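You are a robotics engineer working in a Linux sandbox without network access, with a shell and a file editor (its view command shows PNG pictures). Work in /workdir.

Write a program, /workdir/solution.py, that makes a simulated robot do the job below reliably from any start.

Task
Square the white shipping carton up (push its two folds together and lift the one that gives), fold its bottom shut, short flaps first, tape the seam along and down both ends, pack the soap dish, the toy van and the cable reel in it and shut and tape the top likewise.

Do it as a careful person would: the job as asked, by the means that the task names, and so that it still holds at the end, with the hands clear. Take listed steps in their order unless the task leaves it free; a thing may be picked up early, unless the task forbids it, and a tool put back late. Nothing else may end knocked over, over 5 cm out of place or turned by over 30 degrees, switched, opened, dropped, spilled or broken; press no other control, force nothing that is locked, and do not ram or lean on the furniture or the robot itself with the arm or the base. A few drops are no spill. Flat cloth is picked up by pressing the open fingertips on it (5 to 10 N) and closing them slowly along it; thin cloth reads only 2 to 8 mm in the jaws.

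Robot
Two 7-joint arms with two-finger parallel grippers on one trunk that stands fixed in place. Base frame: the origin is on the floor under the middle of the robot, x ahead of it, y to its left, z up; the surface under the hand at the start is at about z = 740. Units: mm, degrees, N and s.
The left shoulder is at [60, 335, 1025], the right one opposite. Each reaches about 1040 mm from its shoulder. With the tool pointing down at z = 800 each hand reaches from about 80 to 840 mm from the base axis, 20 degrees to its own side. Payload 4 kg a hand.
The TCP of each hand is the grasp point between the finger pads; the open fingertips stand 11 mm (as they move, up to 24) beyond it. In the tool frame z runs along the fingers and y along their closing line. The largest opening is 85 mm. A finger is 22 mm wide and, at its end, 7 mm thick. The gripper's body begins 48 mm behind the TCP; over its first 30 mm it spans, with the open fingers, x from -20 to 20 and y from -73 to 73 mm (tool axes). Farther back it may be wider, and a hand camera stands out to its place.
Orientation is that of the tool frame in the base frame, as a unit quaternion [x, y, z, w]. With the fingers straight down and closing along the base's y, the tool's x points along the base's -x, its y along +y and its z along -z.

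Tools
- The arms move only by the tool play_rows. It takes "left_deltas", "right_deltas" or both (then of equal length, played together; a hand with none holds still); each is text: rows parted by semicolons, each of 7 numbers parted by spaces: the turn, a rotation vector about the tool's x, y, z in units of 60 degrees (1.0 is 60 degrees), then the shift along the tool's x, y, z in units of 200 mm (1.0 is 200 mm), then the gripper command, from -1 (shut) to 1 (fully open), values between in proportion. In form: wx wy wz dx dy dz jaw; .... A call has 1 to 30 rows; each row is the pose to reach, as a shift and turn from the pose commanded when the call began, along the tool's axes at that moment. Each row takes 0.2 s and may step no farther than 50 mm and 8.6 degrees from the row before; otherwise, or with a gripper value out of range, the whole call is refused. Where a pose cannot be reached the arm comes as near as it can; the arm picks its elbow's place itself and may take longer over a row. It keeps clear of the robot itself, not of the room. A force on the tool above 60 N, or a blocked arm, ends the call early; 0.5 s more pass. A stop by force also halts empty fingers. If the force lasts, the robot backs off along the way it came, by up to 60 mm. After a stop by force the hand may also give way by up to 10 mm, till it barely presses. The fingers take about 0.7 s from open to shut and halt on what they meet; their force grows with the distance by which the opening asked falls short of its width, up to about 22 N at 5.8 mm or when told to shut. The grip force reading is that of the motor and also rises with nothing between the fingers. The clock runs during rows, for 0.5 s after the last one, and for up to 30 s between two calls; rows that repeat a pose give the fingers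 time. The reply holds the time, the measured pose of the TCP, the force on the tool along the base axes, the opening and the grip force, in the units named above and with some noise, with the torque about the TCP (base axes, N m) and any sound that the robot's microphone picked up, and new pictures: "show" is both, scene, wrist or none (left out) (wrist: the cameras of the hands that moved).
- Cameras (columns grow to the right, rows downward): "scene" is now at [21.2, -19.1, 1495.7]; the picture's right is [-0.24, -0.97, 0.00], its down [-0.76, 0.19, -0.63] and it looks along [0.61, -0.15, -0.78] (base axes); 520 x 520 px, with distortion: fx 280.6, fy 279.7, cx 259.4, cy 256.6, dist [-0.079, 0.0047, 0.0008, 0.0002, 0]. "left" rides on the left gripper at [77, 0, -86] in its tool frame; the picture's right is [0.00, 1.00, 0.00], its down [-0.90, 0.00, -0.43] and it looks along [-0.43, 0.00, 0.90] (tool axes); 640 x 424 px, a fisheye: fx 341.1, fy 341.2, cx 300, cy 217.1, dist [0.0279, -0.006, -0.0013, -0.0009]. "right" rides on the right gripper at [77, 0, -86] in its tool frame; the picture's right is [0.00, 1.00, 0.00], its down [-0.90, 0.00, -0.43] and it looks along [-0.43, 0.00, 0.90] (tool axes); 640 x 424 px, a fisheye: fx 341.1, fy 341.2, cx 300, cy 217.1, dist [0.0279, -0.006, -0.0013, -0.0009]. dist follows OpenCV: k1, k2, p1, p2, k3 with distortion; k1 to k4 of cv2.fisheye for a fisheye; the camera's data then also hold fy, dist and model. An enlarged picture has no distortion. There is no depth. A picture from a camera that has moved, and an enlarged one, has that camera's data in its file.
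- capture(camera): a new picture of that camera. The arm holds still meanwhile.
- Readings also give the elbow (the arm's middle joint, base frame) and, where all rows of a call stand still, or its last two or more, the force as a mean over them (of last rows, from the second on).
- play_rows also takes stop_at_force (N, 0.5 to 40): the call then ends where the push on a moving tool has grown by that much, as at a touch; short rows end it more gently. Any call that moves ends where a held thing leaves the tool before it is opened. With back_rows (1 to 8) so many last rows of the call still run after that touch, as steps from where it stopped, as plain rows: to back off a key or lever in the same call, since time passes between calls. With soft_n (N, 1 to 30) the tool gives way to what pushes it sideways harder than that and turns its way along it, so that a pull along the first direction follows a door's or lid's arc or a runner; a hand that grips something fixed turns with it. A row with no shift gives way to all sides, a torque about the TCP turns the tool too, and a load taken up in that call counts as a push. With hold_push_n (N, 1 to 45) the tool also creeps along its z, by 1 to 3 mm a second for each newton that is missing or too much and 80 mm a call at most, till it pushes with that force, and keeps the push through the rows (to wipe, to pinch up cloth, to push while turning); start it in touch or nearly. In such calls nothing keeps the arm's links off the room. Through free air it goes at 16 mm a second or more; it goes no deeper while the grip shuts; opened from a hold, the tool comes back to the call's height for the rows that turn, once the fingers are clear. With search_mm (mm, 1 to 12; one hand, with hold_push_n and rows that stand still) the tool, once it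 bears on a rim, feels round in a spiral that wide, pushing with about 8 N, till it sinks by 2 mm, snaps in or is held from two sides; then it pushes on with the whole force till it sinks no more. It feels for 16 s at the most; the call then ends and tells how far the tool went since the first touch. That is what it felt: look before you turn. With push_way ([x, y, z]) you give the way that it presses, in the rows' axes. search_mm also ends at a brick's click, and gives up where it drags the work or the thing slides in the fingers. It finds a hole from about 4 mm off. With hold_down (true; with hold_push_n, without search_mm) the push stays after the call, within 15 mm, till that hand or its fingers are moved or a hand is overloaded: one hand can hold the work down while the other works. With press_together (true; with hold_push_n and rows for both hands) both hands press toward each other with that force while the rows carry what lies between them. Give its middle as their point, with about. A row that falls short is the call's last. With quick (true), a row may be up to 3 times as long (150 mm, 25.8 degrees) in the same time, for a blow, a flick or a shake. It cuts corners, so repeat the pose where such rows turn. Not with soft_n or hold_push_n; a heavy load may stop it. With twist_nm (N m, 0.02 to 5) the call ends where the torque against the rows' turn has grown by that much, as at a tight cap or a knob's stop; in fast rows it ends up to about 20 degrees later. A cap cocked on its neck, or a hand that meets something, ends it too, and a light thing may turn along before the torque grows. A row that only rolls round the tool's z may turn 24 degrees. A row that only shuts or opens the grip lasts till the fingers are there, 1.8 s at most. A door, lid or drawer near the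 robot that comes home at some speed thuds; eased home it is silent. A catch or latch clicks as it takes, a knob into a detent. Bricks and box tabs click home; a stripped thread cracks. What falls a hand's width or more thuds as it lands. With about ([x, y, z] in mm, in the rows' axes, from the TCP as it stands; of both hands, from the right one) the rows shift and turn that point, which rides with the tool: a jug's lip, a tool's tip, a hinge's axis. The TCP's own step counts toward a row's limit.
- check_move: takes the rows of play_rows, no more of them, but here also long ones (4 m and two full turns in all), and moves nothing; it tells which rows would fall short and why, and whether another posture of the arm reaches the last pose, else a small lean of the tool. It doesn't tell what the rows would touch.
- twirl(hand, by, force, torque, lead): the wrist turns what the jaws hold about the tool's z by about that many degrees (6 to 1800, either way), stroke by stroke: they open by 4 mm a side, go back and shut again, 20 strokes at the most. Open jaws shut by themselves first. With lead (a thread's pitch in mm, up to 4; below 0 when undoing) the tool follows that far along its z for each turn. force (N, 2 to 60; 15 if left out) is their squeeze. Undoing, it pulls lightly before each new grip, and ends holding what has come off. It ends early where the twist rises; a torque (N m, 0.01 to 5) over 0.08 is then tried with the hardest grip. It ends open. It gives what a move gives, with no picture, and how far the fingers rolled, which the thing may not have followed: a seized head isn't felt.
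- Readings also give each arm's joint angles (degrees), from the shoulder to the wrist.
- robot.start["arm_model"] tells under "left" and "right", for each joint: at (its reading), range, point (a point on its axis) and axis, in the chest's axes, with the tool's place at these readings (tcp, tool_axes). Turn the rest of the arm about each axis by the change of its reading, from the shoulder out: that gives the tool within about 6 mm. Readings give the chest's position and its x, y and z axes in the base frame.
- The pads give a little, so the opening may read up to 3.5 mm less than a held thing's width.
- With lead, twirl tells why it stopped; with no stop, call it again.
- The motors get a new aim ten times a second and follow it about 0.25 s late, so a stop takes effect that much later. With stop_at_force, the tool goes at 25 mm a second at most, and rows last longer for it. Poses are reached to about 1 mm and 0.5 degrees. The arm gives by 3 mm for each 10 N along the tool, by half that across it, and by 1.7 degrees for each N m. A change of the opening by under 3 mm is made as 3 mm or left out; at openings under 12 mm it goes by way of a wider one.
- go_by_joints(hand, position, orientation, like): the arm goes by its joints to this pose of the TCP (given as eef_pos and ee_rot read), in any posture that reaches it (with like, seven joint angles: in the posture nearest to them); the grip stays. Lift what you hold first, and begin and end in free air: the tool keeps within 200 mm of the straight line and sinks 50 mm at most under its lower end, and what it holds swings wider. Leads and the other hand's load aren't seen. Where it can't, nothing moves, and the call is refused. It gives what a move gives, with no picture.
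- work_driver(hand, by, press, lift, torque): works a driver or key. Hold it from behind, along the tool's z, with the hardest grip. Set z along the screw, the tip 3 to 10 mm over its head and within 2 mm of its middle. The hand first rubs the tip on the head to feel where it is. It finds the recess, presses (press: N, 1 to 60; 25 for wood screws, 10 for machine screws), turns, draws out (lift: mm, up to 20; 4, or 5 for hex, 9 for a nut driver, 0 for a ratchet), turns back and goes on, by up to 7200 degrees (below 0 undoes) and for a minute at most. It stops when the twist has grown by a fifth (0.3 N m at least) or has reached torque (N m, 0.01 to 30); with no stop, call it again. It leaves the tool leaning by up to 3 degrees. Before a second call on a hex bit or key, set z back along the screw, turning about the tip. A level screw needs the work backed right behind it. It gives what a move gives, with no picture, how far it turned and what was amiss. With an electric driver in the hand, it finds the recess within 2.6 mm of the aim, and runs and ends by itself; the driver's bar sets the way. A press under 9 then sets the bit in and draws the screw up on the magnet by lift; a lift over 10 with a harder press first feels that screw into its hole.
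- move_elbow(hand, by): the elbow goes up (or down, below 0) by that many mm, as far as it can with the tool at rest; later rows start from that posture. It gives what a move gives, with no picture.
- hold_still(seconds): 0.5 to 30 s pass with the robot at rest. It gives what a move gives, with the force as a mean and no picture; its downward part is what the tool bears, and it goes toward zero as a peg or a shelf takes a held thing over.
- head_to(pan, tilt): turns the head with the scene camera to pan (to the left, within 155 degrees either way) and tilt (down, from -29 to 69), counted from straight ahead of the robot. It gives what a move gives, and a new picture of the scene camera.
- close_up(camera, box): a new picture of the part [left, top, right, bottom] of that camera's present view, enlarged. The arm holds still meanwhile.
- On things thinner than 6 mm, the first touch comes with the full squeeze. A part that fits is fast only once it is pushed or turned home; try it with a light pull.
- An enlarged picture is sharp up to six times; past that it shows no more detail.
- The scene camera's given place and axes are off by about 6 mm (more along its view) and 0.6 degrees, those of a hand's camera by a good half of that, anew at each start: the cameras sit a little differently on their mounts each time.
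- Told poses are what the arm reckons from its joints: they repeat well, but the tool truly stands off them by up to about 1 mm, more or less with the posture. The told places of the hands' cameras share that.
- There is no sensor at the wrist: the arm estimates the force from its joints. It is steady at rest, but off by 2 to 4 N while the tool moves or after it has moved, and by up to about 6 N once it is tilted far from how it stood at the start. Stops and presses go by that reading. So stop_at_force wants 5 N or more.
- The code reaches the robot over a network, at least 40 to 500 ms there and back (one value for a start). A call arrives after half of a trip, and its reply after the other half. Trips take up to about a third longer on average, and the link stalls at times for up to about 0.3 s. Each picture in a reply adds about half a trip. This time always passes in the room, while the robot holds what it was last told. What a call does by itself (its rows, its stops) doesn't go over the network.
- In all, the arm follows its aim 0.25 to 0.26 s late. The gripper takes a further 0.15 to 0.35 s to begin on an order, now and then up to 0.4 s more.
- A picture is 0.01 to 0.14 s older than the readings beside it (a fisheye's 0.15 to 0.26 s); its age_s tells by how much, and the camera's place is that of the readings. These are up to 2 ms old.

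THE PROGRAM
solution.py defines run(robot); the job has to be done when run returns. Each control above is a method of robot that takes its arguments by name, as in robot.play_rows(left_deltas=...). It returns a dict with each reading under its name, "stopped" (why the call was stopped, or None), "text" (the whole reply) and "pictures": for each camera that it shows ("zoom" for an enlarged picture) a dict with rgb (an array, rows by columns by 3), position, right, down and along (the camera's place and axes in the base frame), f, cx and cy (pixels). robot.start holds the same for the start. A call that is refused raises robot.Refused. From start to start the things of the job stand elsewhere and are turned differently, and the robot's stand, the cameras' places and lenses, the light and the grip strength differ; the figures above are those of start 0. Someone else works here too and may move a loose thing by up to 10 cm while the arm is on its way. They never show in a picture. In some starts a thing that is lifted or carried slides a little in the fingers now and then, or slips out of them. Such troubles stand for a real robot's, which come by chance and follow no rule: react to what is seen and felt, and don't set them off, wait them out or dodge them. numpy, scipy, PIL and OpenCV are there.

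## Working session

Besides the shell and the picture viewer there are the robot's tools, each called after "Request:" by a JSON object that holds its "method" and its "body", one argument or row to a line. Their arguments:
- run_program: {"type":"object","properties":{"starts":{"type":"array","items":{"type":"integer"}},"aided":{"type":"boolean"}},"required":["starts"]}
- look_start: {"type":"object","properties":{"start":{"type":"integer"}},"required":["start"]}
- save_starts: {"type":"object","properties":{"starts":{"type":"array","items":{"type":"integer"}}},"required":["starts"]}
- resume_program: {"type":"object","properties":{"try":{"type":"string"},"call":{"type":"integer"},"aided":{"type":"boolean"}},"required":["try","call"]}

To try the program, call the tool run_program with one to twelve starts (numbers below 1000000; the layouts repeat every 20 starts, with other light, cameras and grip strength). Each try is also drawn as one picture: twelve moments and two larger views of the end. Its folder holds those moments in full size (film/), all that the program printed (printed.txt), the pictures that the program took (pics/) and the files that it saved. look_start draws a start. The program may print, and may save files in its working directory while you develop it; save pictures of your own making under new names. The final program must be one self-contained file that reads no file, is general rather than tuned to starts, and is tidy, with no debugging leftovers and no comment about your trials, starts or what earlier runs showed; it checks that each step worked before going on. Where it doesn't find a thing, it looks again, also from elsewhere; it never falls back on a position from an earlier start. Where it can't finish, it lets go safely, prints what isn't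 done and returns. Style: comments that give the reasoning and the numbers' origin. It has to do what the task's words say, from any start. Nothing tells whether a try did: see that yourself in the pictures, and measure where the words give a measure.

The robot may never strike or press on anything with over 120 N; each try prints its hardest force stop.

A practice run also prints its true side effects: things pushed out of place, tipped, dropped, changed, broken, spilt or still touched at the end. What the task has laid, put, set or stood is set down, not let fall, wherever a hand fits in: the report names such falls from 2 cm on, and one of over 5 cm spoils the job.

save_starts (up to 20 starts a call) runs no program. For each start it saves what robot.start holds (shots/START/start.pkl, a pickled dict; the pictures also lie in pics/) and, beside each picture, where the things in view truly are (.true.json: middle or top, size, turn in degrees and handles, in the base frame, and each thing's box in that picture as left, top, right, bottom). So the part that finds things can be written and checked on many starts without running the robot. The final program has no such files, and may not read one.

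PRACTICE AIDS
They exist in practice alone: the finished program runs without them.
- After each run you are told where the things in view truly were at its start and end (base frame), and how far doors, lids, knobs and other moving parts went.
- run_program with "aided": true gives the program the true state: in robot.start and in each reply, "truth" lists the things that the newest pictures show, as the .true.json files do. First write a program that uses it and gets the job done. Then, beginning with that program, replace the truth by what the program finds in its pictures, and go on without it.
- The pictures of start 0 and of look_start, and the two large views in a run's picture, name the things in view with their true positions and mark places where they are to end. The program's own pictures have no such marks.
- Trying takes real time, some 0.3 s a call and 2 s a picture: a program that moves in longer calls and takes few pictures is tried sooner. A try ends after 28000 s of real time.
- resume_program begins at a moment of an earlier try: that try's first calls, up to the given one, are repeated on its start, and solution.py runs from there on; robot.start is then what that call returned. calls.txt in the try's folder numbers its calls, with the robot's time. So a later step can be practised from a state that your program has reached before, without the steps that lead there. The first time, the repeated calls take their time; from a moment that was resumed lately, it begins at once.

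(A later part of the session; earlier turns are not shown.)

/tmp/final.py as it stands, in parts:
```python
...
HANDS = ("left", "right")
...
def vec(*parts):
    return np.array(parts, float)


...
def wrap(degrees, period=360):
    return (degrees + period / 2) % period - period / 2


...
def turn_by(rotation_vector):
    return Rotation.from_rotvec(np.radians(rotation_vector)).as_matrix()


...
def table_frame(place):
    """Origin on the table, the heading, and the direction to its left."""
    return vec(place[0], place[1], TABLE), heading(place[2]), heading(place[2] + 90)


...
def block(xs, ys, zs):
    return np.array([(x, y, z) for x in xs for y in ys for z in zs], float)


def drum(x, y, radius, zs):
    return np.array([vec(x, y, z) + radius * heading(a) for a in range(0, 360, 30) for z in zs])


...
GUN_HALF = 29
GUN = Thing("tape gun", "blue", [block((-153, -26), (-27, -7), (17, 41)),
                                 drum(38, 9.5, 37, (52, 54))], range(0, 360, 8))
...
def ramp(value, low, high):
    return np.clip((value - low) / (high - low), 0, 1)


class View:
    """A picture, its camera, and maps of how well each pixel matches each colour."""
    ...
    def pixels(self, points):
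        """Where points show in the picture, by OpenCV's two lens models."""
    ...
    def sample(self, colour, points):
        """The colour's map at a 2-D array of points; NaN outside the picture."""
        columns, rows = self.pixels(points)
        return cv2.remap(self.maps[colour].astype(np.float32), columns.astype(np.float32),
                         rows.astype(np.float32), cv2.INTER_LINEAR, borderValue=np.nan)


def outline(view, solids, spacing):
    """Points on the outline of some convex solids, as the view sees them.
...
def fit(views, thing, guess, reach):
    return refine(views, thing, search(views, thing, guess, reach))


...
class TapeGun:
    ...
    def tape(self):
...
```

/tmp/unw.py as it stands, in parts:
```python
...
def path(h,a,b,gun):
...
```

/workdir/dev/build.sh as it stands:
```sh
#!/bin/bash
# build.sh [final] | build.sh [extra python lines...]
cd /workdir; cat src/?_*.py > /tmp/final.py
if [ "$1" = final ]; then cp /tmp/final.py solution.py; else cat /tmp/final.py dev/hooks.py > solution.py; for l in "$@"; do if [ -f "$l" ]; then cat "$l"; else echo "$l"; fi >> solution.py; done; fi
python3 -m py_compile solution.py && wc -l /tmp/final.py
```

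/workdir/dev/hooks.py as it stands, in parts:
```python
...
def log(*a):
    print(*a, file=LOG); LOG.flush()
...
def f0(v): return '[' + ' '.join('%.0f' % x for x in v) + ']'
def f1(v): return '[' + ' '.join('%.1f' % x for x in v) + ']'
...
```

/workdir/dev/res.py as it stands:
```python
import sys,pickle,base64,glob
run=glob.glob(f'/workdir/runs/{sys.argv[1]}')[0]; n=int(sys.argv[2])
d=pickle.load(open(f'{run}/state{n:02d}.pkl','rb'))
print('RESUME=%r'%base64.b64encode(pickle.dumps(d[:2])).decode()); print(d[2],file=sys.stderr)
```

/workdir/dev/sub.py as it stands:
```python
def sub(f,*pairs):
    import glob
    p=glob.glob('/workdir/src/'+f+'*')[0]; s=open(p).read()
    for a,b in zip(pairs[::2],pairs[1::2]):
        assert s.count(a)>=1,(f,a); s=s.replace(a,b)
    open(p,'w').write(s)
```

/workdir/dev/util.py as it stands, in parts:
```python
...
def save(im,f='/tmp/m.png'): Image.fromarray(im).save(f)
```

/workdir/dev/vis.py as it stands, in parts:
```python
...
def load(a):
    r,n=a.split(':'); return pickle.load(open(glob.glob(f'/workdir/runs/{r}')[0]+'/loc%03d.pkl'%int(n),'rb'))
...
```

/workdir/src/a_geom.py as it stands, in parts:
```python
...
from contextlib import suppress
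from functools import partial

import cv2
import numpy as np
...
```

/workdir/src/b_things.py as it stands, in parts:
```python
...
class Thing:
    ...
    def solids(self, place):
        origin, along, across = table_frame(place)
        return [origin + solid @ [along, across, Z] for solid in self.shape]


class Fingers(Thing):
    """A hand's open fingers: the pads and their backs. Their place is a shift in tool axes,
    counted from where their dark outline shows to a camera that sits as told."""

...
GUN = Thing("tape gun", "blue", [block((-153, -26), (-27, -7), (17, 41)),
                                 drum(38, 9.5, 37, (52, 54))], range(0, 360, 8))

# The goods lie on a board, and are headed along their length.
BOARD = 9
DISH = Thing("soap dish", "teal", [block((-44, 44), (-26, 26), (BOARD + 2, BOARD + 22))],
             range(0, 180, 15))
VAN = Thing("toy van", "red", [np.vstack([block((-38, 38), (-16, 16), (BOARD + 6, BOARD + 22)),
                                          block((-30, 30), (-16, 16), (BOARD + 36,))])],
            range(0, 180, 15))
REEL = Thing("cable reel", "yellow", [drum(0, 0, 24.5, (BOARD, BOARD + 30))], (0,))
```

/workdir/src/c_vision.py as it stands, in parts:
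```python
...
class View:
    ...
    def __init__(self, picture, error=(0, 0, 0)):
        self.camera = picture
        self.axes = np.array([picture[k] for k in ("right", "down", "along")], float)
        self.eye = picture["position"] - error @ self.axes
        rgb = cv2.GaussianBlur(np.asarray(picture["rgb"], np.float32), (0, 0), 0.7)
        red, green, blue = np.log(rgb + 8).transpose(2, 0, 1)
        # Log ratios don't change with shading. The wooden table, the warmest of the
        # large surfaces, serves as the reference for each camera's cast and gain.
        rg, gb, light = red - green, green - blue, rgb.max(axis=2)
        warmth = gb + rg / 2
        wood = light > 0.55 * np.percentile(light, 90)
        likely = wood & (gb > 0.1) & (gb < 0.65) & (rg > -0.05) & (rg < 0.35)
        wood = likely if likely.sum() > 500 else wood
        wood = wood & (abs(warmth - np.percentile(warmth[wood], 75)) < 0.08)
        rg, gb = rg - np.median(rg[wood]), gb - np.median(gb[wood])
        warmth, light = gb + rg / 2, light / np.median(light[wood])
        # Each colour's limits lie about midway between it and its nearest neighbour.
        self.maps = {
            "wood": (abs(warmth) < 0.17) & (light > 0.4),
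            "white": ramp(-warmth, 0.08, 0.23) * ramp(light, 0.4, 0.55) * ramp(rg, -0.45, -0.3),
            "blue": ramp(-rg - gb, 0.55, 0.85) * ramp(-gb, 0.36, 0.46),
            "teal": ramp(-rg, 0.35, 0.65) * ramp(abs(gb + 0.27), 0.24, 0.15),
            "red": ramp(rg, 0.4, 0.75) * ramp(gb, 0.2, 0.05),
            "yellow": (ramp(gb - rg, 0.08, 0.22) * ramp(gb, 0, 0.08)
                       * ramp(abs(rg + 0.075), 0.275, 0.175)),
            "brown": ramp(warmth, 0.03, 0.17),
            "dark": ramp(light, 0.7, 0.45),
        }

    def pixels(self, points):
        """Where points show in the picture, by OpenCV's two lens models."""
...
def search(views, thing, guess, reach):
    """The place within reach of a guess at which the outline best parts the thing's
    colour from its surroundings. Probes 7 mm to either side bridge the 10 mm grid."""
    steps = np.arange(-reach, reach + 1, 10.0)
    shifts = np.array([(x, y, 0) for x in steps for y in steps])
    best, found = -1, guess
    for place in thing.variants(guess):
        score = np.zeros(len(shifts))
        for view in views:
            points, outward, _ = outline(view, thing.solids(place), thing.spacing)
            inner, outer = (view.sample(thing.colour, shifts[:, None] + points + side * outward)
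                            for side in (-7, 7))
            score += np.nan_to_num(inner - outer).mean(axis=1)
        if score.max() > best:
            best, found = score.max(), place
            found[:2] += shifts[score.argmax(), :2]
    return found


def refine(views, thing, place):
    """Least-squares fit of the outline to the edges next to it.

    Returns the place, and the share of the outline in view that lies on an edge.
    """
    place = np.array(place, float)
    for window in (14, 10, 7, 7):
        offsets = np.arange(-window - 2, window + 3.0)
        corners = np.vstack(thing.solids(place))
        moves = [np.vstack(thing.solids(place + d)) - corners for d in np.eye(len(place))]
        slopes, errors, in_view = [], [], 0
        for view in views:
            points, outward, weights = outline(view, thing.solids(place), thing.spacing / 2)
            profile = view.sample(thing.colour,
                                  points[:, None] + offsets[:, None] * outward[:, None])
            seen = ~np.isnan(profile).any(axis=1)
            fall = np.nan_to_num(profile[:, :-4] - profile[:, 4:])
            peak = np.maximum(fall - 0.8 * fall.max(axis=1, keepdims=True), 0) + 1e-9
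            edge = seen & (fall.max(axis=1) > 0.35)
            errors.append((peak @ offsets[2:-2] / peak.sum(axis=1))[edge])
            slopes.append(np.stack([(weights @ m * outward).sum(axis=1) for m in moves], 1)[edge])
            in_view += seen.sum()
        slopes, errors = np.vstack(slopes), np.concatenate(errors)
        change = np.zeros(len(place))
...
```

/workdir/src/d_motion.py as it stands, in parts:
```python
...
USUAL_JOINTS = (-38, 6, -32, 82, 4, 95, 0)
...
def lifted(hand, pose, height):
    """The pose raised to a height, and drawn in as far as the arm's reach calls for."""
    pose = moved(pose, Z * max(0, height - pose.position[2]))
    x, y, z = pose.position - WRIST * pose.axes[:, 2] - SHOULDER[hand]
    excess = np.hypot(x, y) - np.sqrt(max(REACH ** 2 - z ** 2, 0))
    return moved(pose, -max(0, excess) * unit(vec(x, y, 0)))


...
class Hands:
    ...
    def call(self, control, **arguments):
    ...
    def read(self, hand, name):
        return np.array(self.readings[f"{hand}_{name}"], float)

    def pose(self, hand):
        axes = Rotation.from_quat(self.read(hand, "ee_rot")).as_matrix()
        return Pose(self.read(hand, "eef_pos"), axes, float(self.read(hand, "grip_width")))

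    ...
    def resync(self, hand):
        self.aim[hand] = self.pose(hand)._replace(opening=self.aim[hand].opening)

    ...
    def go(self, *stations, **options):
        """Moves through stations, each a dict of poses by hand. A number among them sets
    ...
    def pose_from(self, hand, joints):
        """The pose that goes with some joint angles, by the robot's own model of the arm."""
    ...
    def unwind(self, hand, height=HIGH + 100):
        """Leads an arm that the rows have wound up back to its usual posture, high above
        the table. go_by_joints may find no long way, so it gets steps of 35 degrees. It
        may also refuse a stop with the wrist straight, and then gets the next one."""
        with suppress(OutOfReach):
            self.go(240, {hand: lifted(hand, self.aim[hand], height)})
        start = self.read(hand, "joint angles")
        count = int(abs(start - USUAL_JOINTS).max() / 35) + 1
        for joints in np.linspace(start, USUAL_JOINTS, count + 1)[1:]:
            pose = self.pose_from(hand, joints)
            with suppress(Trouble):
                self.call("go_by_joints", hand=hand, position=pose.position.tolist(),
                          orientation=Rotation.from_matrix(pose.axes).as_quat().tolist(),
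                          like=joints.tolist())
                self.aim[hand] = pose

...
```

Request:
{"method": "resume_program", "body": {
  "try": "043_start15",
  "call": 368,
  "aided": true
}}

```text
start 15: the program ran to its end; ended at 765 s after 25 calls; force stops 0; side effects: none; picture: runs/044_start15/film.png
truly, at the start (base frame, mm): soap dish middle [484.0, -229.0, 760.0], turned 3.0 degrees; white shipping carton inside top [384.0, 131.0, 813.0], turned -89.0 degrees; toy van middle [489.0, -314.0, 767.0], turned 3.0 degrees; cable reel middle [493.0, -389.0, 764.0], turned 3.0 degrees; white shipping carton left top flap middle [510.0, 162.0, 748.0], turned to 0.0 degrees (shut 90.0, open 0.0); white shipping carton front top flap middle [515.0, 132.0, 742.0], turned to 0.0 degrees (shut 90.0, open 0.0); white shipping carton left wall middle [428.0, 161.0, 748.0], turned to 2.0 degrees (shut 90.0, open 0.0); white shipping carton left bottom flap middle [345.0, 160.0, 748.0], turned to 0.0 degrees (shut 90.0, open 0.0); white shipping carton front bottom flap middle [342.0, 130.0, 742.0], turned to 0.0 degrees (shut 90.0, open 0.0); white shipping carton back top flap middle [516.0, -8.0, 751.0], turned to 0.0 degrees (shut 90.0, open 0.0); blue tape gun middle [505.0, 405.0, 769.0], turned 12.0 degrees; white shipping carton back wall middle [430.0, -9.0, 751.0], turned to 178.0 degrees (shut 90.0, open 0.0); white shipping carton back bottom flap middle [344.0, -10.0, 751.0], turned to 0.0 degrees (shut 90.0, open 0.0); carton leaflet middle [800.0, 12.0, 873.0], turned -98.0 degrees; picking board middle [489.0, -314.0, 744.0], turned 3.0 degrees
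truly, at the end (base frame, mm): white shipping carton middle [465.0, 7.0, 792.0], turned -138.0 degrees; white shipping carton left top flap middle [465.0, 101.0, 839.0], turned to 90.0 degrees (shut 90.0, open 0.0); white shipping carton right top flap middle [365.0, 14.0, 839.0], turned to 90.1 degrees (shut 90.0, open 0.0); white shipping carton left wall middle [490.0, 126.0, 792.0], turned to 87.2 degrees (shut 90.0, open 0.0); white shipping carton right wall middle [339.0, -11.0, 792.0], turned to 87.2 degrees (shut 90.0, open 0.0); white shipping carton front top flap middle [441.0, 33.0, 843.0], turned to 90.3 degrees (shut 90.0, open 0.0); white shipping carton back top flap middle [388.0, 82.0, 843.0], turned to 90.3 degrees (shut 90.0, open 0.0); white shipping carton back wall middle [364.0, 108.0, 792.0], turned to 92.8 degrees (shut 90.0, open 0.0); blue tape gun middle [508.0, 406.0, 769.0], turned 12.0 degrees; carton leaflet middle [800.0, 12.0, 873.0], turned -98.0 degrees; picking board middle [489.0, -314.0, 744.0], turned 3.0 degrees
truly, parts that move: white shipping carton left top flap turns from 90 (shut) to 0 (open) degrees: 0 at the start, 0 to 149.3 on the way, 90 at the end; white shipping carton front top flap turns from 90 (shut) to 0 (open) degrees: 0 at the start, -75.4 to 90.4 on the way, 90.3 at the end; white shipping carton left wall turns from 90 (shut) to 0 (open) degrees: 2 at the start, 2 to 135 on the way, 87.2 at the end; white shipping carton left bottom flap turns from 90 (shut) to 0 (open) degrees: 0 at the start, 0 to 146.1 on the way, 89.7 at the end; white shipping carton front bottom flap turns from 90 (shut) to 0 (open) degrees: 0 at the start, 0 to 90.3 on the way, 90 at the end; white shipping carton back top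 flap turns from 90 (shut) to 0 (open) degrees: 0 at the start, -74.5 to 90.3 on the way, 90.3 at the end; white shipping carton back wall turns from 90 (shut) to 0 (open) degrees: 178 at the start, 45 to 178 on the way, 92.8 at the end; white shipping carton back bottom flap turns from 90 (shut) to 0 (open) degrees: 0 at the start, 0 to 90.4 on the way, 90 at the end
END t764
```

```bash
cd /workdir; cut -c1-200 runs/044_start15/log.txt
```

```text
CAL {'left': array([2.8, 6.3, 2.3]), 'right': array([ 2.9,  0.6, -3.2]), 'scene': array([0., 0., 0.])}
== 14 x
1 t714 unwind | L p[566 195 1231] e[-0.1 0.7 0.7] F[1.6 2.3 -4.0] M[-0.4 -0.2 -0.1] w22 q[-33 15 -25 82 129 -73 -124]
2 t717 JOINTS left [709 264 1367] [-33 14 -25 82 104 -40 -100]
!! TROUBLE 2 put_back:1081 unwind:555 go_by_joints was refused: it found no way there; nothing moved
!! TROUBLE 2 put_back:1081 unwind:555 go_by_joints was refused: it found no way there; nothing moved
!! TROUBLE 2 put_back:1081 unwind:555 go_by_joints was refused: it found no way there; nothing moved
!! TROUBLE 2 put_back:1081 unwind:555 go_by_joints was refused: it found no way there; nothing moved
3 t724 travel | L p[512 390 906] e[-0.3 -0.0 0.1] F[0.6 0.1 -4.0] M[-0.3 0.1 0.1] w22 q[11 30 28 97 163 -57 11]
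4 t730 put_back | L p[469 380 772] e[-0.1 -0.2 0.4] F[1.1 1.0 -1.5] M[-0.2 -0.1 0.1] w22 q[8 39 22 113 154 -32 19]
5 t732 grip | L p[469 380 772] e[-0.1 -0.1 -0.3] F[0.0 0.6 -1.0] M[-0.1 -0.1 0.2] w55 q[8 39 21 113 154 -32 20]
7 t734 put_back | L p[469 380 892] e[0.0 -0.2 0.0] F[1.1 -0.7 -1.9] M[0.0 -0.0 0.0] w55 q[14 26 29 107 164 -51 11]
   TEXT 8 left hand out of reach, approached as far as the arm can: row 26 (row 26: joint 5, 7 at its end (1 is at the shoulder); short by 6.0 mm and 7.0 degrees)
!! TROUBLE 8 park:597 travel:582 go:1514 go:520 left hand out of reach, approached as far as the arm can: row 26 (row 26: joint 5, 7 at its end (1 is at the shoulder); short by 6.0 mm and 7.0 degrees)
8 t740 travel | L p[397 389 1143] e[0.0 0.0 0.0] F[2.1 1.0 -1.4] M[-0.2 0.3 0.1] w55 q[42 6 60 85 175 -94 175]
9 t740 unwind | L p[397 389 1142] e[0.1 0.0 -0.2] F[2.1 1.1 -1.3] M[-0.2 0.3 0.1] w55 q[42 6 60 85 175 -94 175]
10 t743 JOINTS left [592 301 1211] [30 7 46 84 146 -63 147]
11 t745 JOINTS left [708 321 1367] [18 6 32 84 117 -31 118]
12 t748 JOINTS left [719 457 1448] [4 6 16 84 90 0 88]
13 t750 JOINTS left [648 578 1372] [-10 6 -0 83 61 32 58]
14 t752 JOINTS left [532 551 1218] [-22 6 -14 83 32 63 29]
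15 t755 JOINTS left [390 391 1150] [-33 6 -27 82 4 95 0]
16 t756 travel | L p[390 391 1150] e[0.4 -0.1 -0.1] F[0.7 -0.3 1.8] M[-0.0 -0.1 0.0] w55 q[-33 6 -27 82 4 95 0]
17 t763 travel | L p[522 161 973] e[0.2 0.0 0.1] F[1.6 1.0 0.7] M[-0.2 -0.1 0.1] w85 q[-3 37 -28 74 3 79 -64] | R p[297 -41 974] e[0.4 0.6 0.9] F[-2.0 -1.2 0.2] M[0.4 -0.4 -0.0] w85 q[2 10 -57 118 18 
  LOC 1 Box 53.5 90 90 2 guess [410 60 42] seen [417.2 60.2 42.5] 0.67 err [2.8 2.5 0.5]
-- done 14 call 21 t764 btf=90 ftf=90 ltf=90 lw=87 rtf=90 
END t764
```

```bash
cd /workdir; cat > /tmp/c.py <<'E'
def CUSTOM(job, steps):
    def f():
        h = job.hands
        for hand in HANDS: h.resync(hand)
        h.aim['left'] = h.aim['left']._replace(opening=0); h.laden = {'left'}
        h.go(240, {'left': lifted('left', h.aim['left'], 1230)})
        def to(q, like=True):
            q = np.array(q, float); pose = h.pose_from('left', q)
            try:
                h.call("go_by_joints", hand='left', position=pose.position.tolist(), orientation=Rotation.from_matrix(pose.axes).as_quat().tolist(), **(dict(like=q.tolist()) if like else {}))
                h.aim['left'] = pose; log('  OK', f0(q), f0(pose.position), f1(pose.axes[:, 2]), f1(pose.axes[:, 0])); return True
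            except Trouble as e:
                log('  NO', f0(q), f0(pose.position), f1(pose.axes[:, 2]), f1(pose.axes[:, 0])); return False
        q0 = h.read('left', 'joint angles'); U = np.array(USUAL_JOINTS, float)
        for t in np.linspace(0, 1, 16)[1:]:
            q = q0 + t * (U - q0)
            if not to(q):
                back = h.read('left', 'joint angles')
                for j, d in ((6, 60), (6, -40), (4, -40), (4, 30), (3, 25), (1, -20), (0, 30)):
                    p = q.copy(); p[j] += d
                    if to(p): to(back)
    return [('x', None, f)] * 15
E
dev/build.sh "$(python3 dev/res.py 043_start15 14)" /tmp/c.py
```

```text
1484 /tmp/final.py589.5
```

Request:
{"method": "resume_program", "body": {
  "try": "043_start15",
  "call": 368
}}

```text
start 15: the program ran to its end; ended at 737 s after 16 calls; force stops 0; side effects: order gun is still touched; picture: runs/045_start15/film.png
truly, at the start (base frame, mm): soap dish middle [484.0, -229.0, 760.0], turned 3.0 degrees; white shipping carton inside top [384.0, 131.0, 813.0], turned -89.0 degrees; toy van middle [489.0, -314.0, 767.0], turned 3.0 degrees; cable reel middle [493.0, -389.0, 764.0], turned 3.0 degrees; white shipping carton left top flap middle [510.0, 162.0, 748.0], turned to 0.0 degrees (shut 90.0, open 0.0); white shipping carton front top flap middle [515.0, 132.0, 742.0], turned to 0.0 degrees (shut 90.0, open 0.0); white shipping carton left wall middle [428.0, 161.0, 748.0], turned to 2.0 degrees (shut 90.0, open 0.0); white shipping carton left bottom flap middle [345.0, 160.0, 748.0], turned to 0.0 degrees (shut 90.0, open 0.0); white shipping carton front bottom flap middle [342.0, 130.0, 742.0], turned to 0.0 degrees (shut 90.0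, open 0.0); white shipping carton back top flap middle [516.0, -8.0, 751.0], turned to 0.0 degrees (shut 90.0, open 0.0); blue tape gun middle [505.0, 405.0, 769.0], turned 12.0 degrees; white shipping carton back wall middle [430.0, -9.0, 751.0], turned to 178.0 degrees (shut 90.0, open 0.0); white shipping carton back bottom flap middle [344.0, -10.0, 751.0], turned to 0.0 degrees (shut 90.0, open 0.0); carton leaflet middle [800.0, 12.0, 873.0], turned -98.0 degrees; picking board middle [489.0, -314.0, 744.0], turned 3.0 degrees
truly, at the end (base frame, mm): white shipping carton middle [465.0, 7.0, 792.0], turned -138.0 degrees; blue tape gun middle [344.0, 369.0, 1124.0], turned -174.0 degrees; picking board middle [489.0, -314.0, 744.0], turned 3.0 degrees; white shipping carton left top flap middle [465.0, 101.0, 839.0], turned to 90.0 degrees (shut 90.0, open 0.0); white shipping carton back top flap middle [388.0, 82.0, 843.0], turned to 90.3 degrees (shut 90.0, open 0.0)
truly, parts that move: white shipping carton left top flap turns from 90 (shut) to 0 (open) degrees: 0 at the start, 0 to 90 on the way, 90 at the end; white shipping carton front top flap turns from 90 (shut) to 0 (open) degrees: 0 at the start, 0 to 90.3 on the way, 90.3 at the end; white shipping carton left wall turns from 90 (shut) to 0 (open) degrees: 2 at the start, 2 to 87.2 on the way, 87.2 at the end; white shipping carton left bottom flap turns from 90 (shut) to 0 (open) degrees: 0 at the start, 0 to 0 on the way, 0 at the end; white shipping carton front bottom flap turns from 90 (shut) to 0 (open) degrees: 0 at the start, 0 to 0 on the way, 0 at the end; white shipping carton back top flap turns from 90 (shut) to 0 (open) degrees: 0 at the start, 0 to 90.3 on the way, 90.3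 at the end; white shipping carton back wall turns from 90 (shut) to 0 (open) degrees: 178 at the start, 92.8 to 178 on the way, 92.8 at the end; white shipping carton back bottom flap turns from 90 (shut) to 0 (open) degrees: 0 at the start, 0 to 0 on the way, 0 at the end
END t737
```

```bash
cd /workdir; grep -v TROUBLE runs/045_start15/log.txt | cut -c1-200 
```

```text
CAL {'left': array([2.8, 6.3, 2.3]), 'right': array([ 2.9,  0.6, -3.2]), 'scene': array([0., 0., 0.])}
== 14 x
1 t714 f | L p[566 194 1231] e[-0.4 0.3 0.6] F[1.1 2.4 -4.1] M[-0.4 -0.3 -0.1] w22 q[-33 15 -25 82 129 -73 -124]
2 t716 JOINTS left [623 202 1278] [-33 15 -25 82 121 -62 -116]
  OK [-33 15 -25 82 121 -62 -116] [623 202 1277] [0.5 -0.7 -0.4] [0.5 -0.1 0.9]
3 t717 JOINTS left [671 225 1325] [-33 14 -25 82 112 -51 -108]
  OK [-34 14 -26 82 113 -51 -108] [671 225 1325] [0.7 -0.7 -0.3] [0.3 -0.0 0.9]
4 t718 JOINTS left [708 264 1367] [-33 14 -25 82 104 -40 -100]
  OK [-34 13 -26 82 104 -39 -99] [708 263 1368] [0.8 -0.5 -0.1] [0.2 0.0 1.0]
5 t720 JOINTS left [734 312 1400] [-33 13 -25 82 96 -29 -91]
  OK [-34 13 -27 82 96 -28 -91] [733 313 1400] [0.9 -0.4 -0.1] [0.1 0.0 1.0]
6 t721 JOINTS left [745 369 1419] [-32 12 -24 82 88 -18 -84]
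  OK [-35 12 -27 82 87 -17 -83] [745 369 1419] [1.0 -0.2 -0.0] [0.0 0.0 1.0]
7 t723 JOINTS left [745 427 1422] [-34 12 -27 82 78 -6 -74]
  OK [-35 12 -28 82 79 -6 -75] [745 426 1422] [1.0 0.0 -0.0] [0.0 0.0 1.0]
8 t725 JOINTS left [734 479 1408] [-38 11 -31 82 73 6 -68]
  OK [-35 11 -28 82 71 5 -66] [734 479 1408] [1.0 0.2 -0.1] [0.1 0.0 1.0]
9 t726 JOINTS left [712 521 1383] [-34 10 -26 81 59 17 -55]
  OK [-36 10 -29 82 62 17 -58] [712 521 1380] [0.9 0.4 -0.2] [0.2 0.0 1.0]
10 t728 JOINTS left [681 550 1342] [-34 10 -27 82 53 27 -50]
  OK [-36 10 -29 82 54 28 -50] [682 550 1341] [0.8 0.5 -0.3] [0.3 0.1 0.9]
11 t730 JOINTS left [644 561 1294] [-36 9 -29 82 45 38 -41]
  OK [-36 9 -30 82 46 39 -41] [644 561 1295] [0.7 0.5 -0.5] [0.5 0.2 0.9]
12 t731 JOINTS left [601 554 1248] [-36 8 -30 82 38 50 -34]
  OK [-37 8 -30 82 37 50 -33] [600 554 1248] [0.6 0.5 -0.6] [0.6 0.2 0.8]
13 t733 JOINTS left [552 530 1206] [-37 8 -31 82 29 61 -25]
  OK [-37 8 -31 82 29 61 -25] [552 530 1206] [0.4 0.4 -0.8] [0.8 0.3 0.6]
14 t734 JOINTS left [500 492 1173] [-38 7 -32 82 21 72 -17]
  OK [-37 7 -31 82 21 73 -17] [500 492 1173] [0.3 0.3 -0.9] [0.9 0.3 0.4]
15 t736 JOINTS left [445 444 1154] [-38 7 -33 82 13 84 -9]
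  OK [-38 7 -32 82 12 84 -8] [445 444 1154] [0.1 0.2 -1.0] [1.0 0.2 0.2]
16 t737 JOINTS left [390 390 1150] [-39 6 -33 82 4 95 -0]
  OK [-38 6 -32 82 4 95 0] [389 391 1150] [-0.0 0.0 -1.0] [1.0 0.1 -0.0]
-- done 14 call 16 t737 
END t737
```

```bash
cd /workdir
cat > /tmp/e.py <<'E'
import sys; sys.path.insert(0,'dev')
from sub import sub
sub('d','''        the table. go_by_joints may find no long way, so it gets steps of 35 degrees. It
        may also refuse a stop with the wrist straight, and then gets the next one."""''',
'''        the table. go_by_joints may find no long way, least of all past a straight wrist.
        So it gets steps of 12 degrees, and after a refusal the next one."""''',
'.max() / 35) + 1','.max() / 12) + 1')
sub('b','''                                 drum(38, 9.5, 37, (52, 54))], range(0, 360, 8))
''','''                                 drum(38, 9.5, 37, (52, 54))], range(0, 360, 8))
GUN.enough = 0.65       # lying the wrong way up, it still has half of that outline
ROLL, ROLL_RADIUS = vec(38, 9.5, 0), 53


class FallenGun(Thing):
    """The gun as it may lie after a fall. Its place is that of the tape roll's middle,
    with how far the nose points up and how far the gun is turned about its length:
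    by 0 with the hub up, by 180 with the side plate up, by 90 either way on the roll's rim.
    """

    def __init__(self):
        super().__init__(GUN.name, "gun", [block((-153, -26), (-27, -7), (-12, 12)),
                                           drum(*ROLL[:2], ROLL_RADIUS, (-24, 24))])

    def variants(self, guess):
        return [vec(*guess[:2], turn, *attitude) for turn in range(0, 360, 8)
                for attitude in ((0, 0), (3, 180), (0, 90), (20, -90), (35, -90))]

    @staticmethod
    def points(points, place):
        origin, along, across = table_frame(place)
        axes = np.column_stack([along, across, Z]) @ turn_by(-place[3] * Y) @ turn_by(place[4] * X)
        height = ROLL_RADIUS if abs(wrap(place[4], 180)) > 45 else GUN_HALF
        return origin + Z * height + (points - ROLL) @ axes.T

    def solids(self, place):
        return [self.points(solid, place) for solid in self.shape]

''')
sub('c','''            "dark": ramp(light, 0.7, 0.45),
        }
''','''            "dark": ramp(light, 0.7, 0.45),
        }
        self.maps["gun"] = np.maximum(self.maps["blue"], ramp(warmth, 0.15, 0.35))
''')
E
python3 /tmp/e.py
cat > /tmp/fg.py <<'E'
import sys; sys.path.insert(0,'/workdir/dev')
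from vis import *
import time
ims=[]
for a in sys.argv[2:]:
    d=load(a); th=FallenGun(); vs=[View(p) for p in d['pics']]; t0=time.time()
    pl,sh=fit(vs,th,d['guess'],max(d['reach'],200)); t=d['truth']['blue tape gun']
    print(a,pl,'%.2f'%sh,'centre err',th.points(vec(0,0,0),pl)-t['centre'],'handle err',th.points(vec(-94,-17,0),pl)-t['handles'][0],t['yaw'],t['tilt'],'%.0fs'%(time.time()-t0))
    for v in vs:
        im=Image.fromarray(v.camera['rgb']); dr=ImageDraw.Draw(im)
        p,_,_=outline(v,th.solids(pl),5)
        for x,y in zip(*v.pixels(p)): dr.ellipse((x-.7,y-.7,x+.7,y+.7),fill=(255,0,255))
        ims+=[im,Image.fromarray((np.asarray(v.maps[th.colour],float)*255).astype('uint8')).convert('RGB')]
w=max(i.width for i in ims); h=max(i.height for i in ims); cols=int(sys.argv[1])
W=Image.new('RGB',(w*cols,h*((len(ims)+cols-1)//cols)))
for k,i in enumerate(ims): W.paste(i,((k%cols)*w,(k//cols)*h))
if W.width>1700: W=W.resize((1700,W.height*1700//W.width),Image.LANCZOS)
W.save('/tmp/m.png')
E
cp /tmp/fg.py dev/fg.py; python3 dev/fg.py 4 043_start19:19 043_start3:19 043_start7:57 043_start19:21 043_start3:21 043_start7:65 042_start2:19 042_start2:20
```

```text
043_start19:19 [ 779.2  648.8  190.4   33.6 -102.5] 0.59 centre err [563.7 391.5  12.7] handle err [602.4 485.7 -19.4] 131.0 176 12s
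043_start3:19 [417.4 523.4  41.9   1.8  97.7] 0.49 centre err [66.5 71.2  0.4] handle err [68.4 58.6 18.5] 33.0 90 13s
043_start7:57 [422.6 456.8 102.   12.7 167.2] 0.67 centre err [ 8.1 10.1 -8.4] handle err [ 19.7  11.8 -26.8] 95.0 176 13s
043_start19:21 [243.8 299.9 126.8   7.4 181.2] 0.65 centre err [ 6.8  2.  -2.7] handle err [ 1.  -0.9 -8.5] 131.0 176 16s
043_start3:21 [357.4 451.4  34.5  33.3 -93. ] 0.74 centre err [ 4.7  2.9 -1.9] handle err [ 4.7  1.9 -1.4] 33.0 90 16s
043_start7:65 [420.7 447.4  93.9   9.4 177.6] 0.63 centre err [ 1.8  0.4 -4.6] handle err [  0.2   1.8 -14.7] 95.0 176 2s
042_start2:19 [389.8 486.1  66.7   3.5 176.2] 0.82 centre err [10.1 27.  -0.9] handle err [ 8.5 26.6 -1.8] 68.0 176 12s
042_start2:20 [259.8 240.2 246.3  38.6 -85.7] 0.45 centre err [ -82.5 -154.9    9.7] handle err [  1.2   1.6 -29.6] 68.0 176 2s
```

View /tmp/m.png

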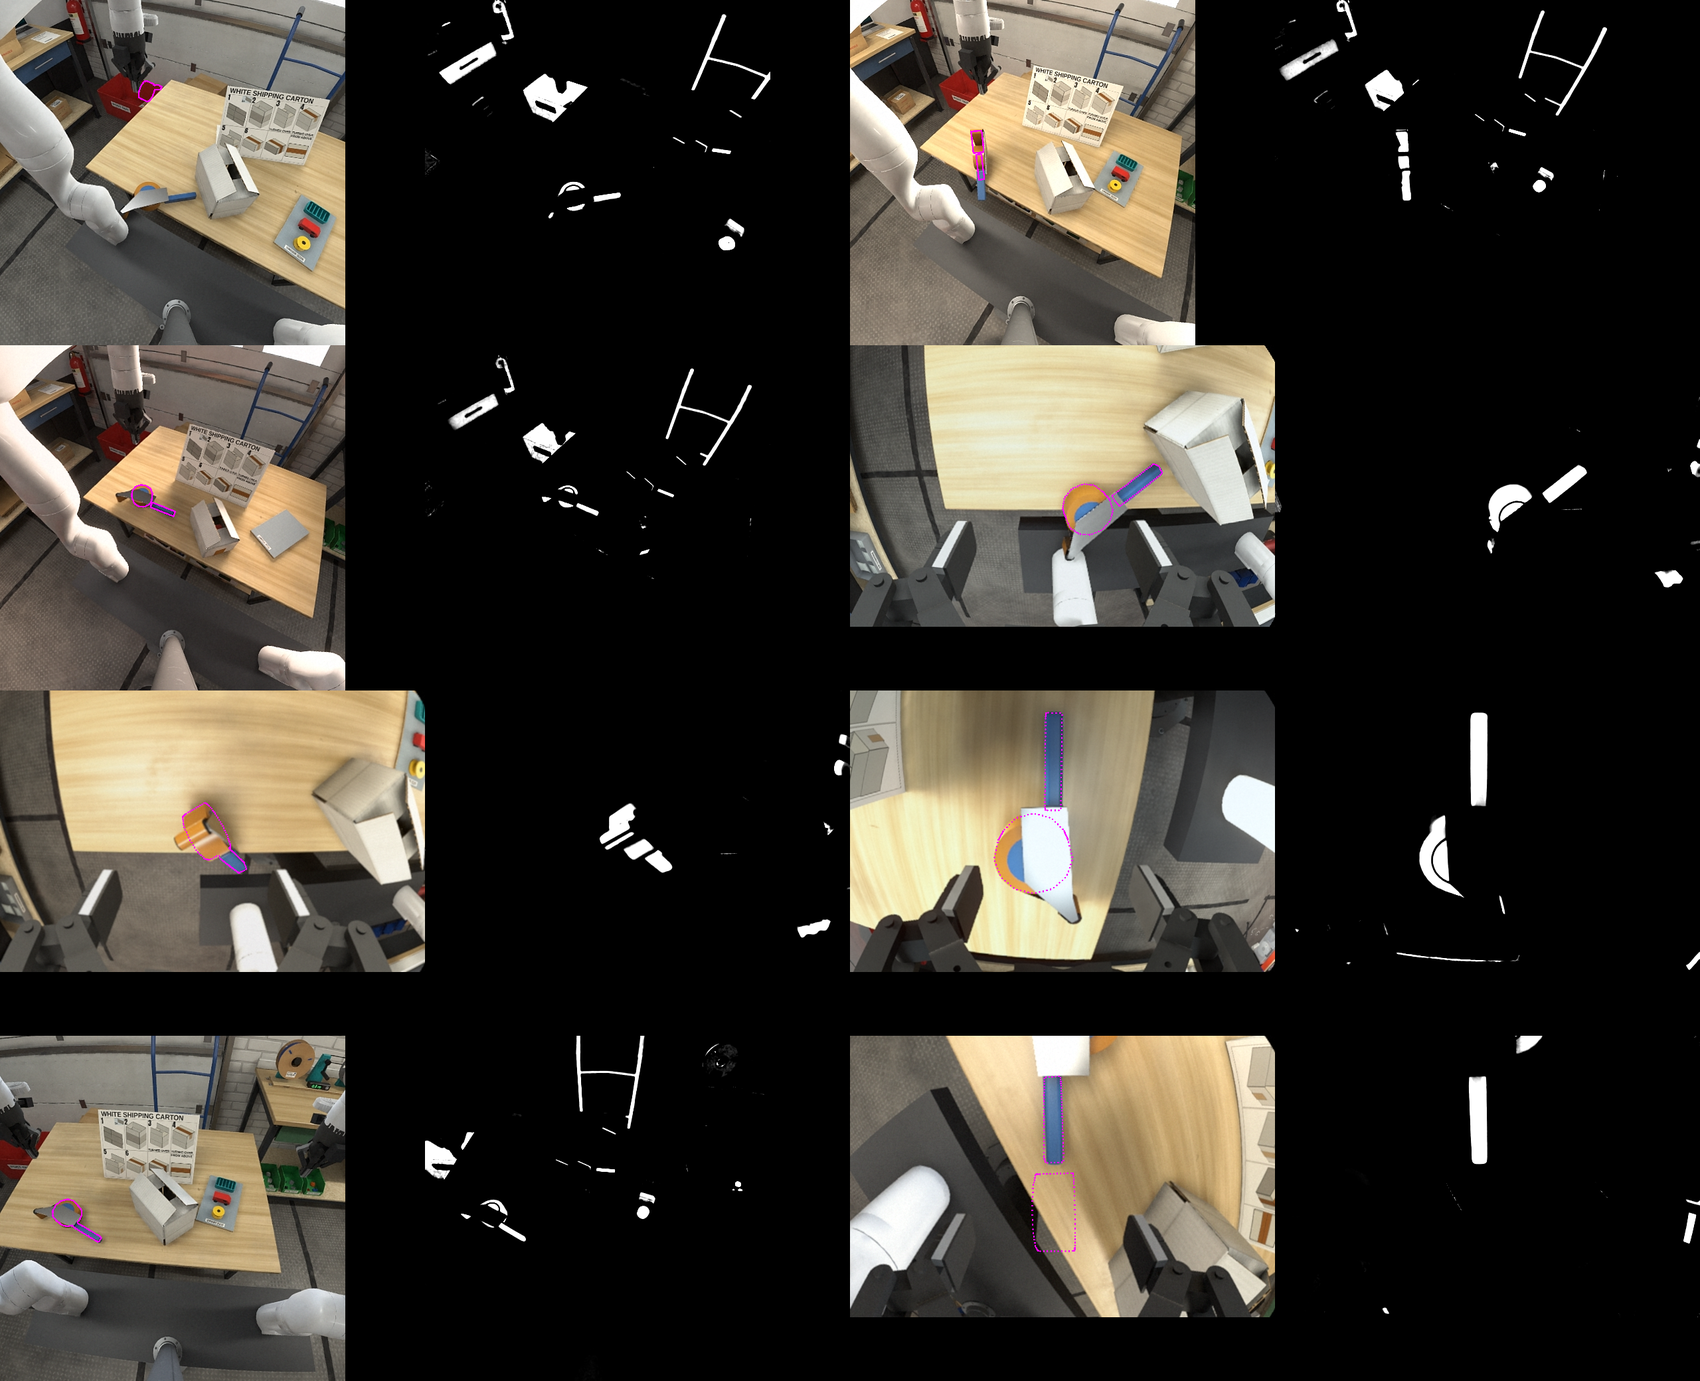

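```bash
cd /workdir; cat > /tmp/e.py <<'E'
import sys,re; sys.path.insert(0,'dev')
from sub import sub
s=open('src/b_things.py').read()
a=s.index('class FallenGun'); b=s.index('# The goods lie on a board')
s=s[:a]+'''class FallenGun(Thing):
    """The gun as it may lie after a fall: its blue handle and its orange roll of tape.

    Its place is that of the roll's middle, and goes on with how far the nose points up and
    with the quarter turns about its length: 0 has the hub up, 2 the side plate, and at
    1 or -1 it stands on the roll's rim.
    """

    def __init__(self):
        super().__init__(GUN.name, None, None)

    def variants(self, guess):
        return [vec(*guess[:2], turn, *attitude) for turn in range(0, 360, 8)
                for attitude in ((0, 0), (0, 2), (0, 1), (20, -1), (35, -1))]

    @staticmethod
    def points(points, place):
        origin, along, across = table_frame(place)
        quarters = round(place[4])
        height, pitch = {0: (GUN_HALF, 0), 2: (GUN_HALF, 3.5)}.get(quarters, (ROLL_RADIUS, place[3]))
        axes = np.column_stack([along, across, Z]) @ turn_by(-pitch * Y) @ turn_by(90 * quarters * X)
        return origin + Z * height + (points - ROLL) @ axes.T

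    def layers(self, place, nudge=0):
        handle = block((-153, -26), (-27, -7), (-12, 12))
        roll = drum(*ROLL[:2], ROLL_RADIUS, (-24, 24))
        if place[4] == 2:       # the plate hides the handle's root and half of the roll
            handle[:, 0] = np.minimum(handle[:, 0], -34)
            roll[:, 1] = np.maximum(roll[:, 1], np.where(roll[:, 2] < 0, 14, 20))
        place = place + nudge * vec(1, 1, 1, 1, 0)
        return {"blue": [self.points(handle, place)], "orange": [self.points(roll, place)]}


'''+s[b:]
open('src/b_things.py','w').write(s)
sub('b','''        return [origin + solid @ [along, across, Z] for solid in self.shape]
''','''        return [origin + solid @ [along, across, Z] for solid in self.shape]

    def layers(self, place, nudge=0):
        """The solids by their colour."""
        return {self.colour: self.solids(place + nudge)}
''')
sub('c','''        self.maps["gun"] = np.maximum(self.maps["blue"], ramp(warmth, 0.15, 0.35))
''','',
'''            "brown":''','''            "orange": ramp(gb, 0.1, 0.25),
            "brown":''',
'''        for view in views:
            points, outward, _ = outline(view, thing.solids(place), thing.spacing)
            inner, outer = (view.sample(thing.colour, shifts''','''        for view, (colour, solids) in product(views, thing.layers(place).items()):
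            points, outward, _ = outline(view, solids, thing.spacing)
            inner, outer = (view.sample(colour, shifts''',
'''        corners = np.vstack(thing.solids(place))
        moves = [np.vstack(thing.solids(place + d)) - corners for d in np.eye(len(place))]
        slopes, errors, in_view = [], [], 0
        for view in views:
            points, outward, weights = outline(view, thing.solids(place), thing.spacing / 2)
            profile = view.sample(thing.colour,
                                  points[:, None] + offsets[:, None] * outward[:, None])
''','''        nudged = [thing.layers(place, nudge) for nudge in np.eye(len(place))]
        slopes, errors, in_view = [], [], 0
        for view, (colour, solids) in product(views, thing.layers(place).items()):
            moves = [np.vstack(layers[colour]) - np.vstack(solids) for layers in nudged]
            points, outward, weights = outline(view, solids, thing.spacing / 2)
            profile = view.sample(colour, points[:, None] + offsets[:, None] * outward[:, None])
''')
sub('a','from functools import partial\n','from functools import partial\nfrom itertools import product\n')
E
python3 /tmp/e.py
python3 - <<'E'
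s=open('/workdir/dev/fg.py').read()
s=s.replace("p,_,_=outline(v,th.solids(pl),5)","p=np.vstack([outline(v,so,5)[0] for so in th.layers(pl).values()])").replace("np.asarray(v.maps[th.colour],float)*255).astype('uint8')).convert('RGB')","np.dstack([v.maps['orange'],v.maps['orange']/2,v.maps['blue']])*255).astype('uint8'))")
open('/workdir/dev/fg.py','w').write(s)
E
python3 dev/fg.py 4 043_start19:19 043_start3:19 043_start7:57 043_start19:21 043_start3:21 043_start7:65 042_start2:19 043_start3:18
```

```text
043_start19:19 [242.1 285.2 130.4   0.    2. ] 0.61 centre err [  7.4 -11.9  -0.3] handle err [  7.3 -12.3  -0.1] 131.0 176 13s
043_start3:19 [350.5 455.4  34.6  29.3  -1. ] 0.58 centre err [-2.6  6.   0.7] handle err [-4.   2.7  7.5] 33.0 90 13s
043_start7:57 [425.6 458.5  94.3   0.    2. ] 0.67 centre err [ 5.9 11.  -0.3] handle err [ 5.  10.2 -0.1] 95.0 176 13s
043_start19:21 [243.9 299.7 129.3   0.    2. ] 0.79 centre err [ 8.5  2.3 -0.3] handle err [ 6.8  0.9 -0.1] 131.0 176 14s
043_start3:21 [358.  451.4  33.9  33.2  -1. ] 0.67 centre err [ 5.2  2.8 -1.8] handle err [ 5.2  1.8 -1.1] 33.0 90 16s
043_start7:65 [421.3 448.4  93.7   0.    2. ] 0.76 centre err [ 2.3  0.9 -0.3] handle err [ 0.5  1.2 -0.1] 95.0 176 3s
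042_start2:19 [391.6 486.5  66.    0.    2. ] 0.76 centre err [11.5 27.8 -0.3] handle err [ 8.8 28.  -0.1] 68.0 176 15s
043_start3:18 [351.  458.1  34.7  28.8  -1. ] 0.59 centre err [-2.1  8.5  1. ] handle err [-3.6  4.9  8.7] 33.0 90 14s
```

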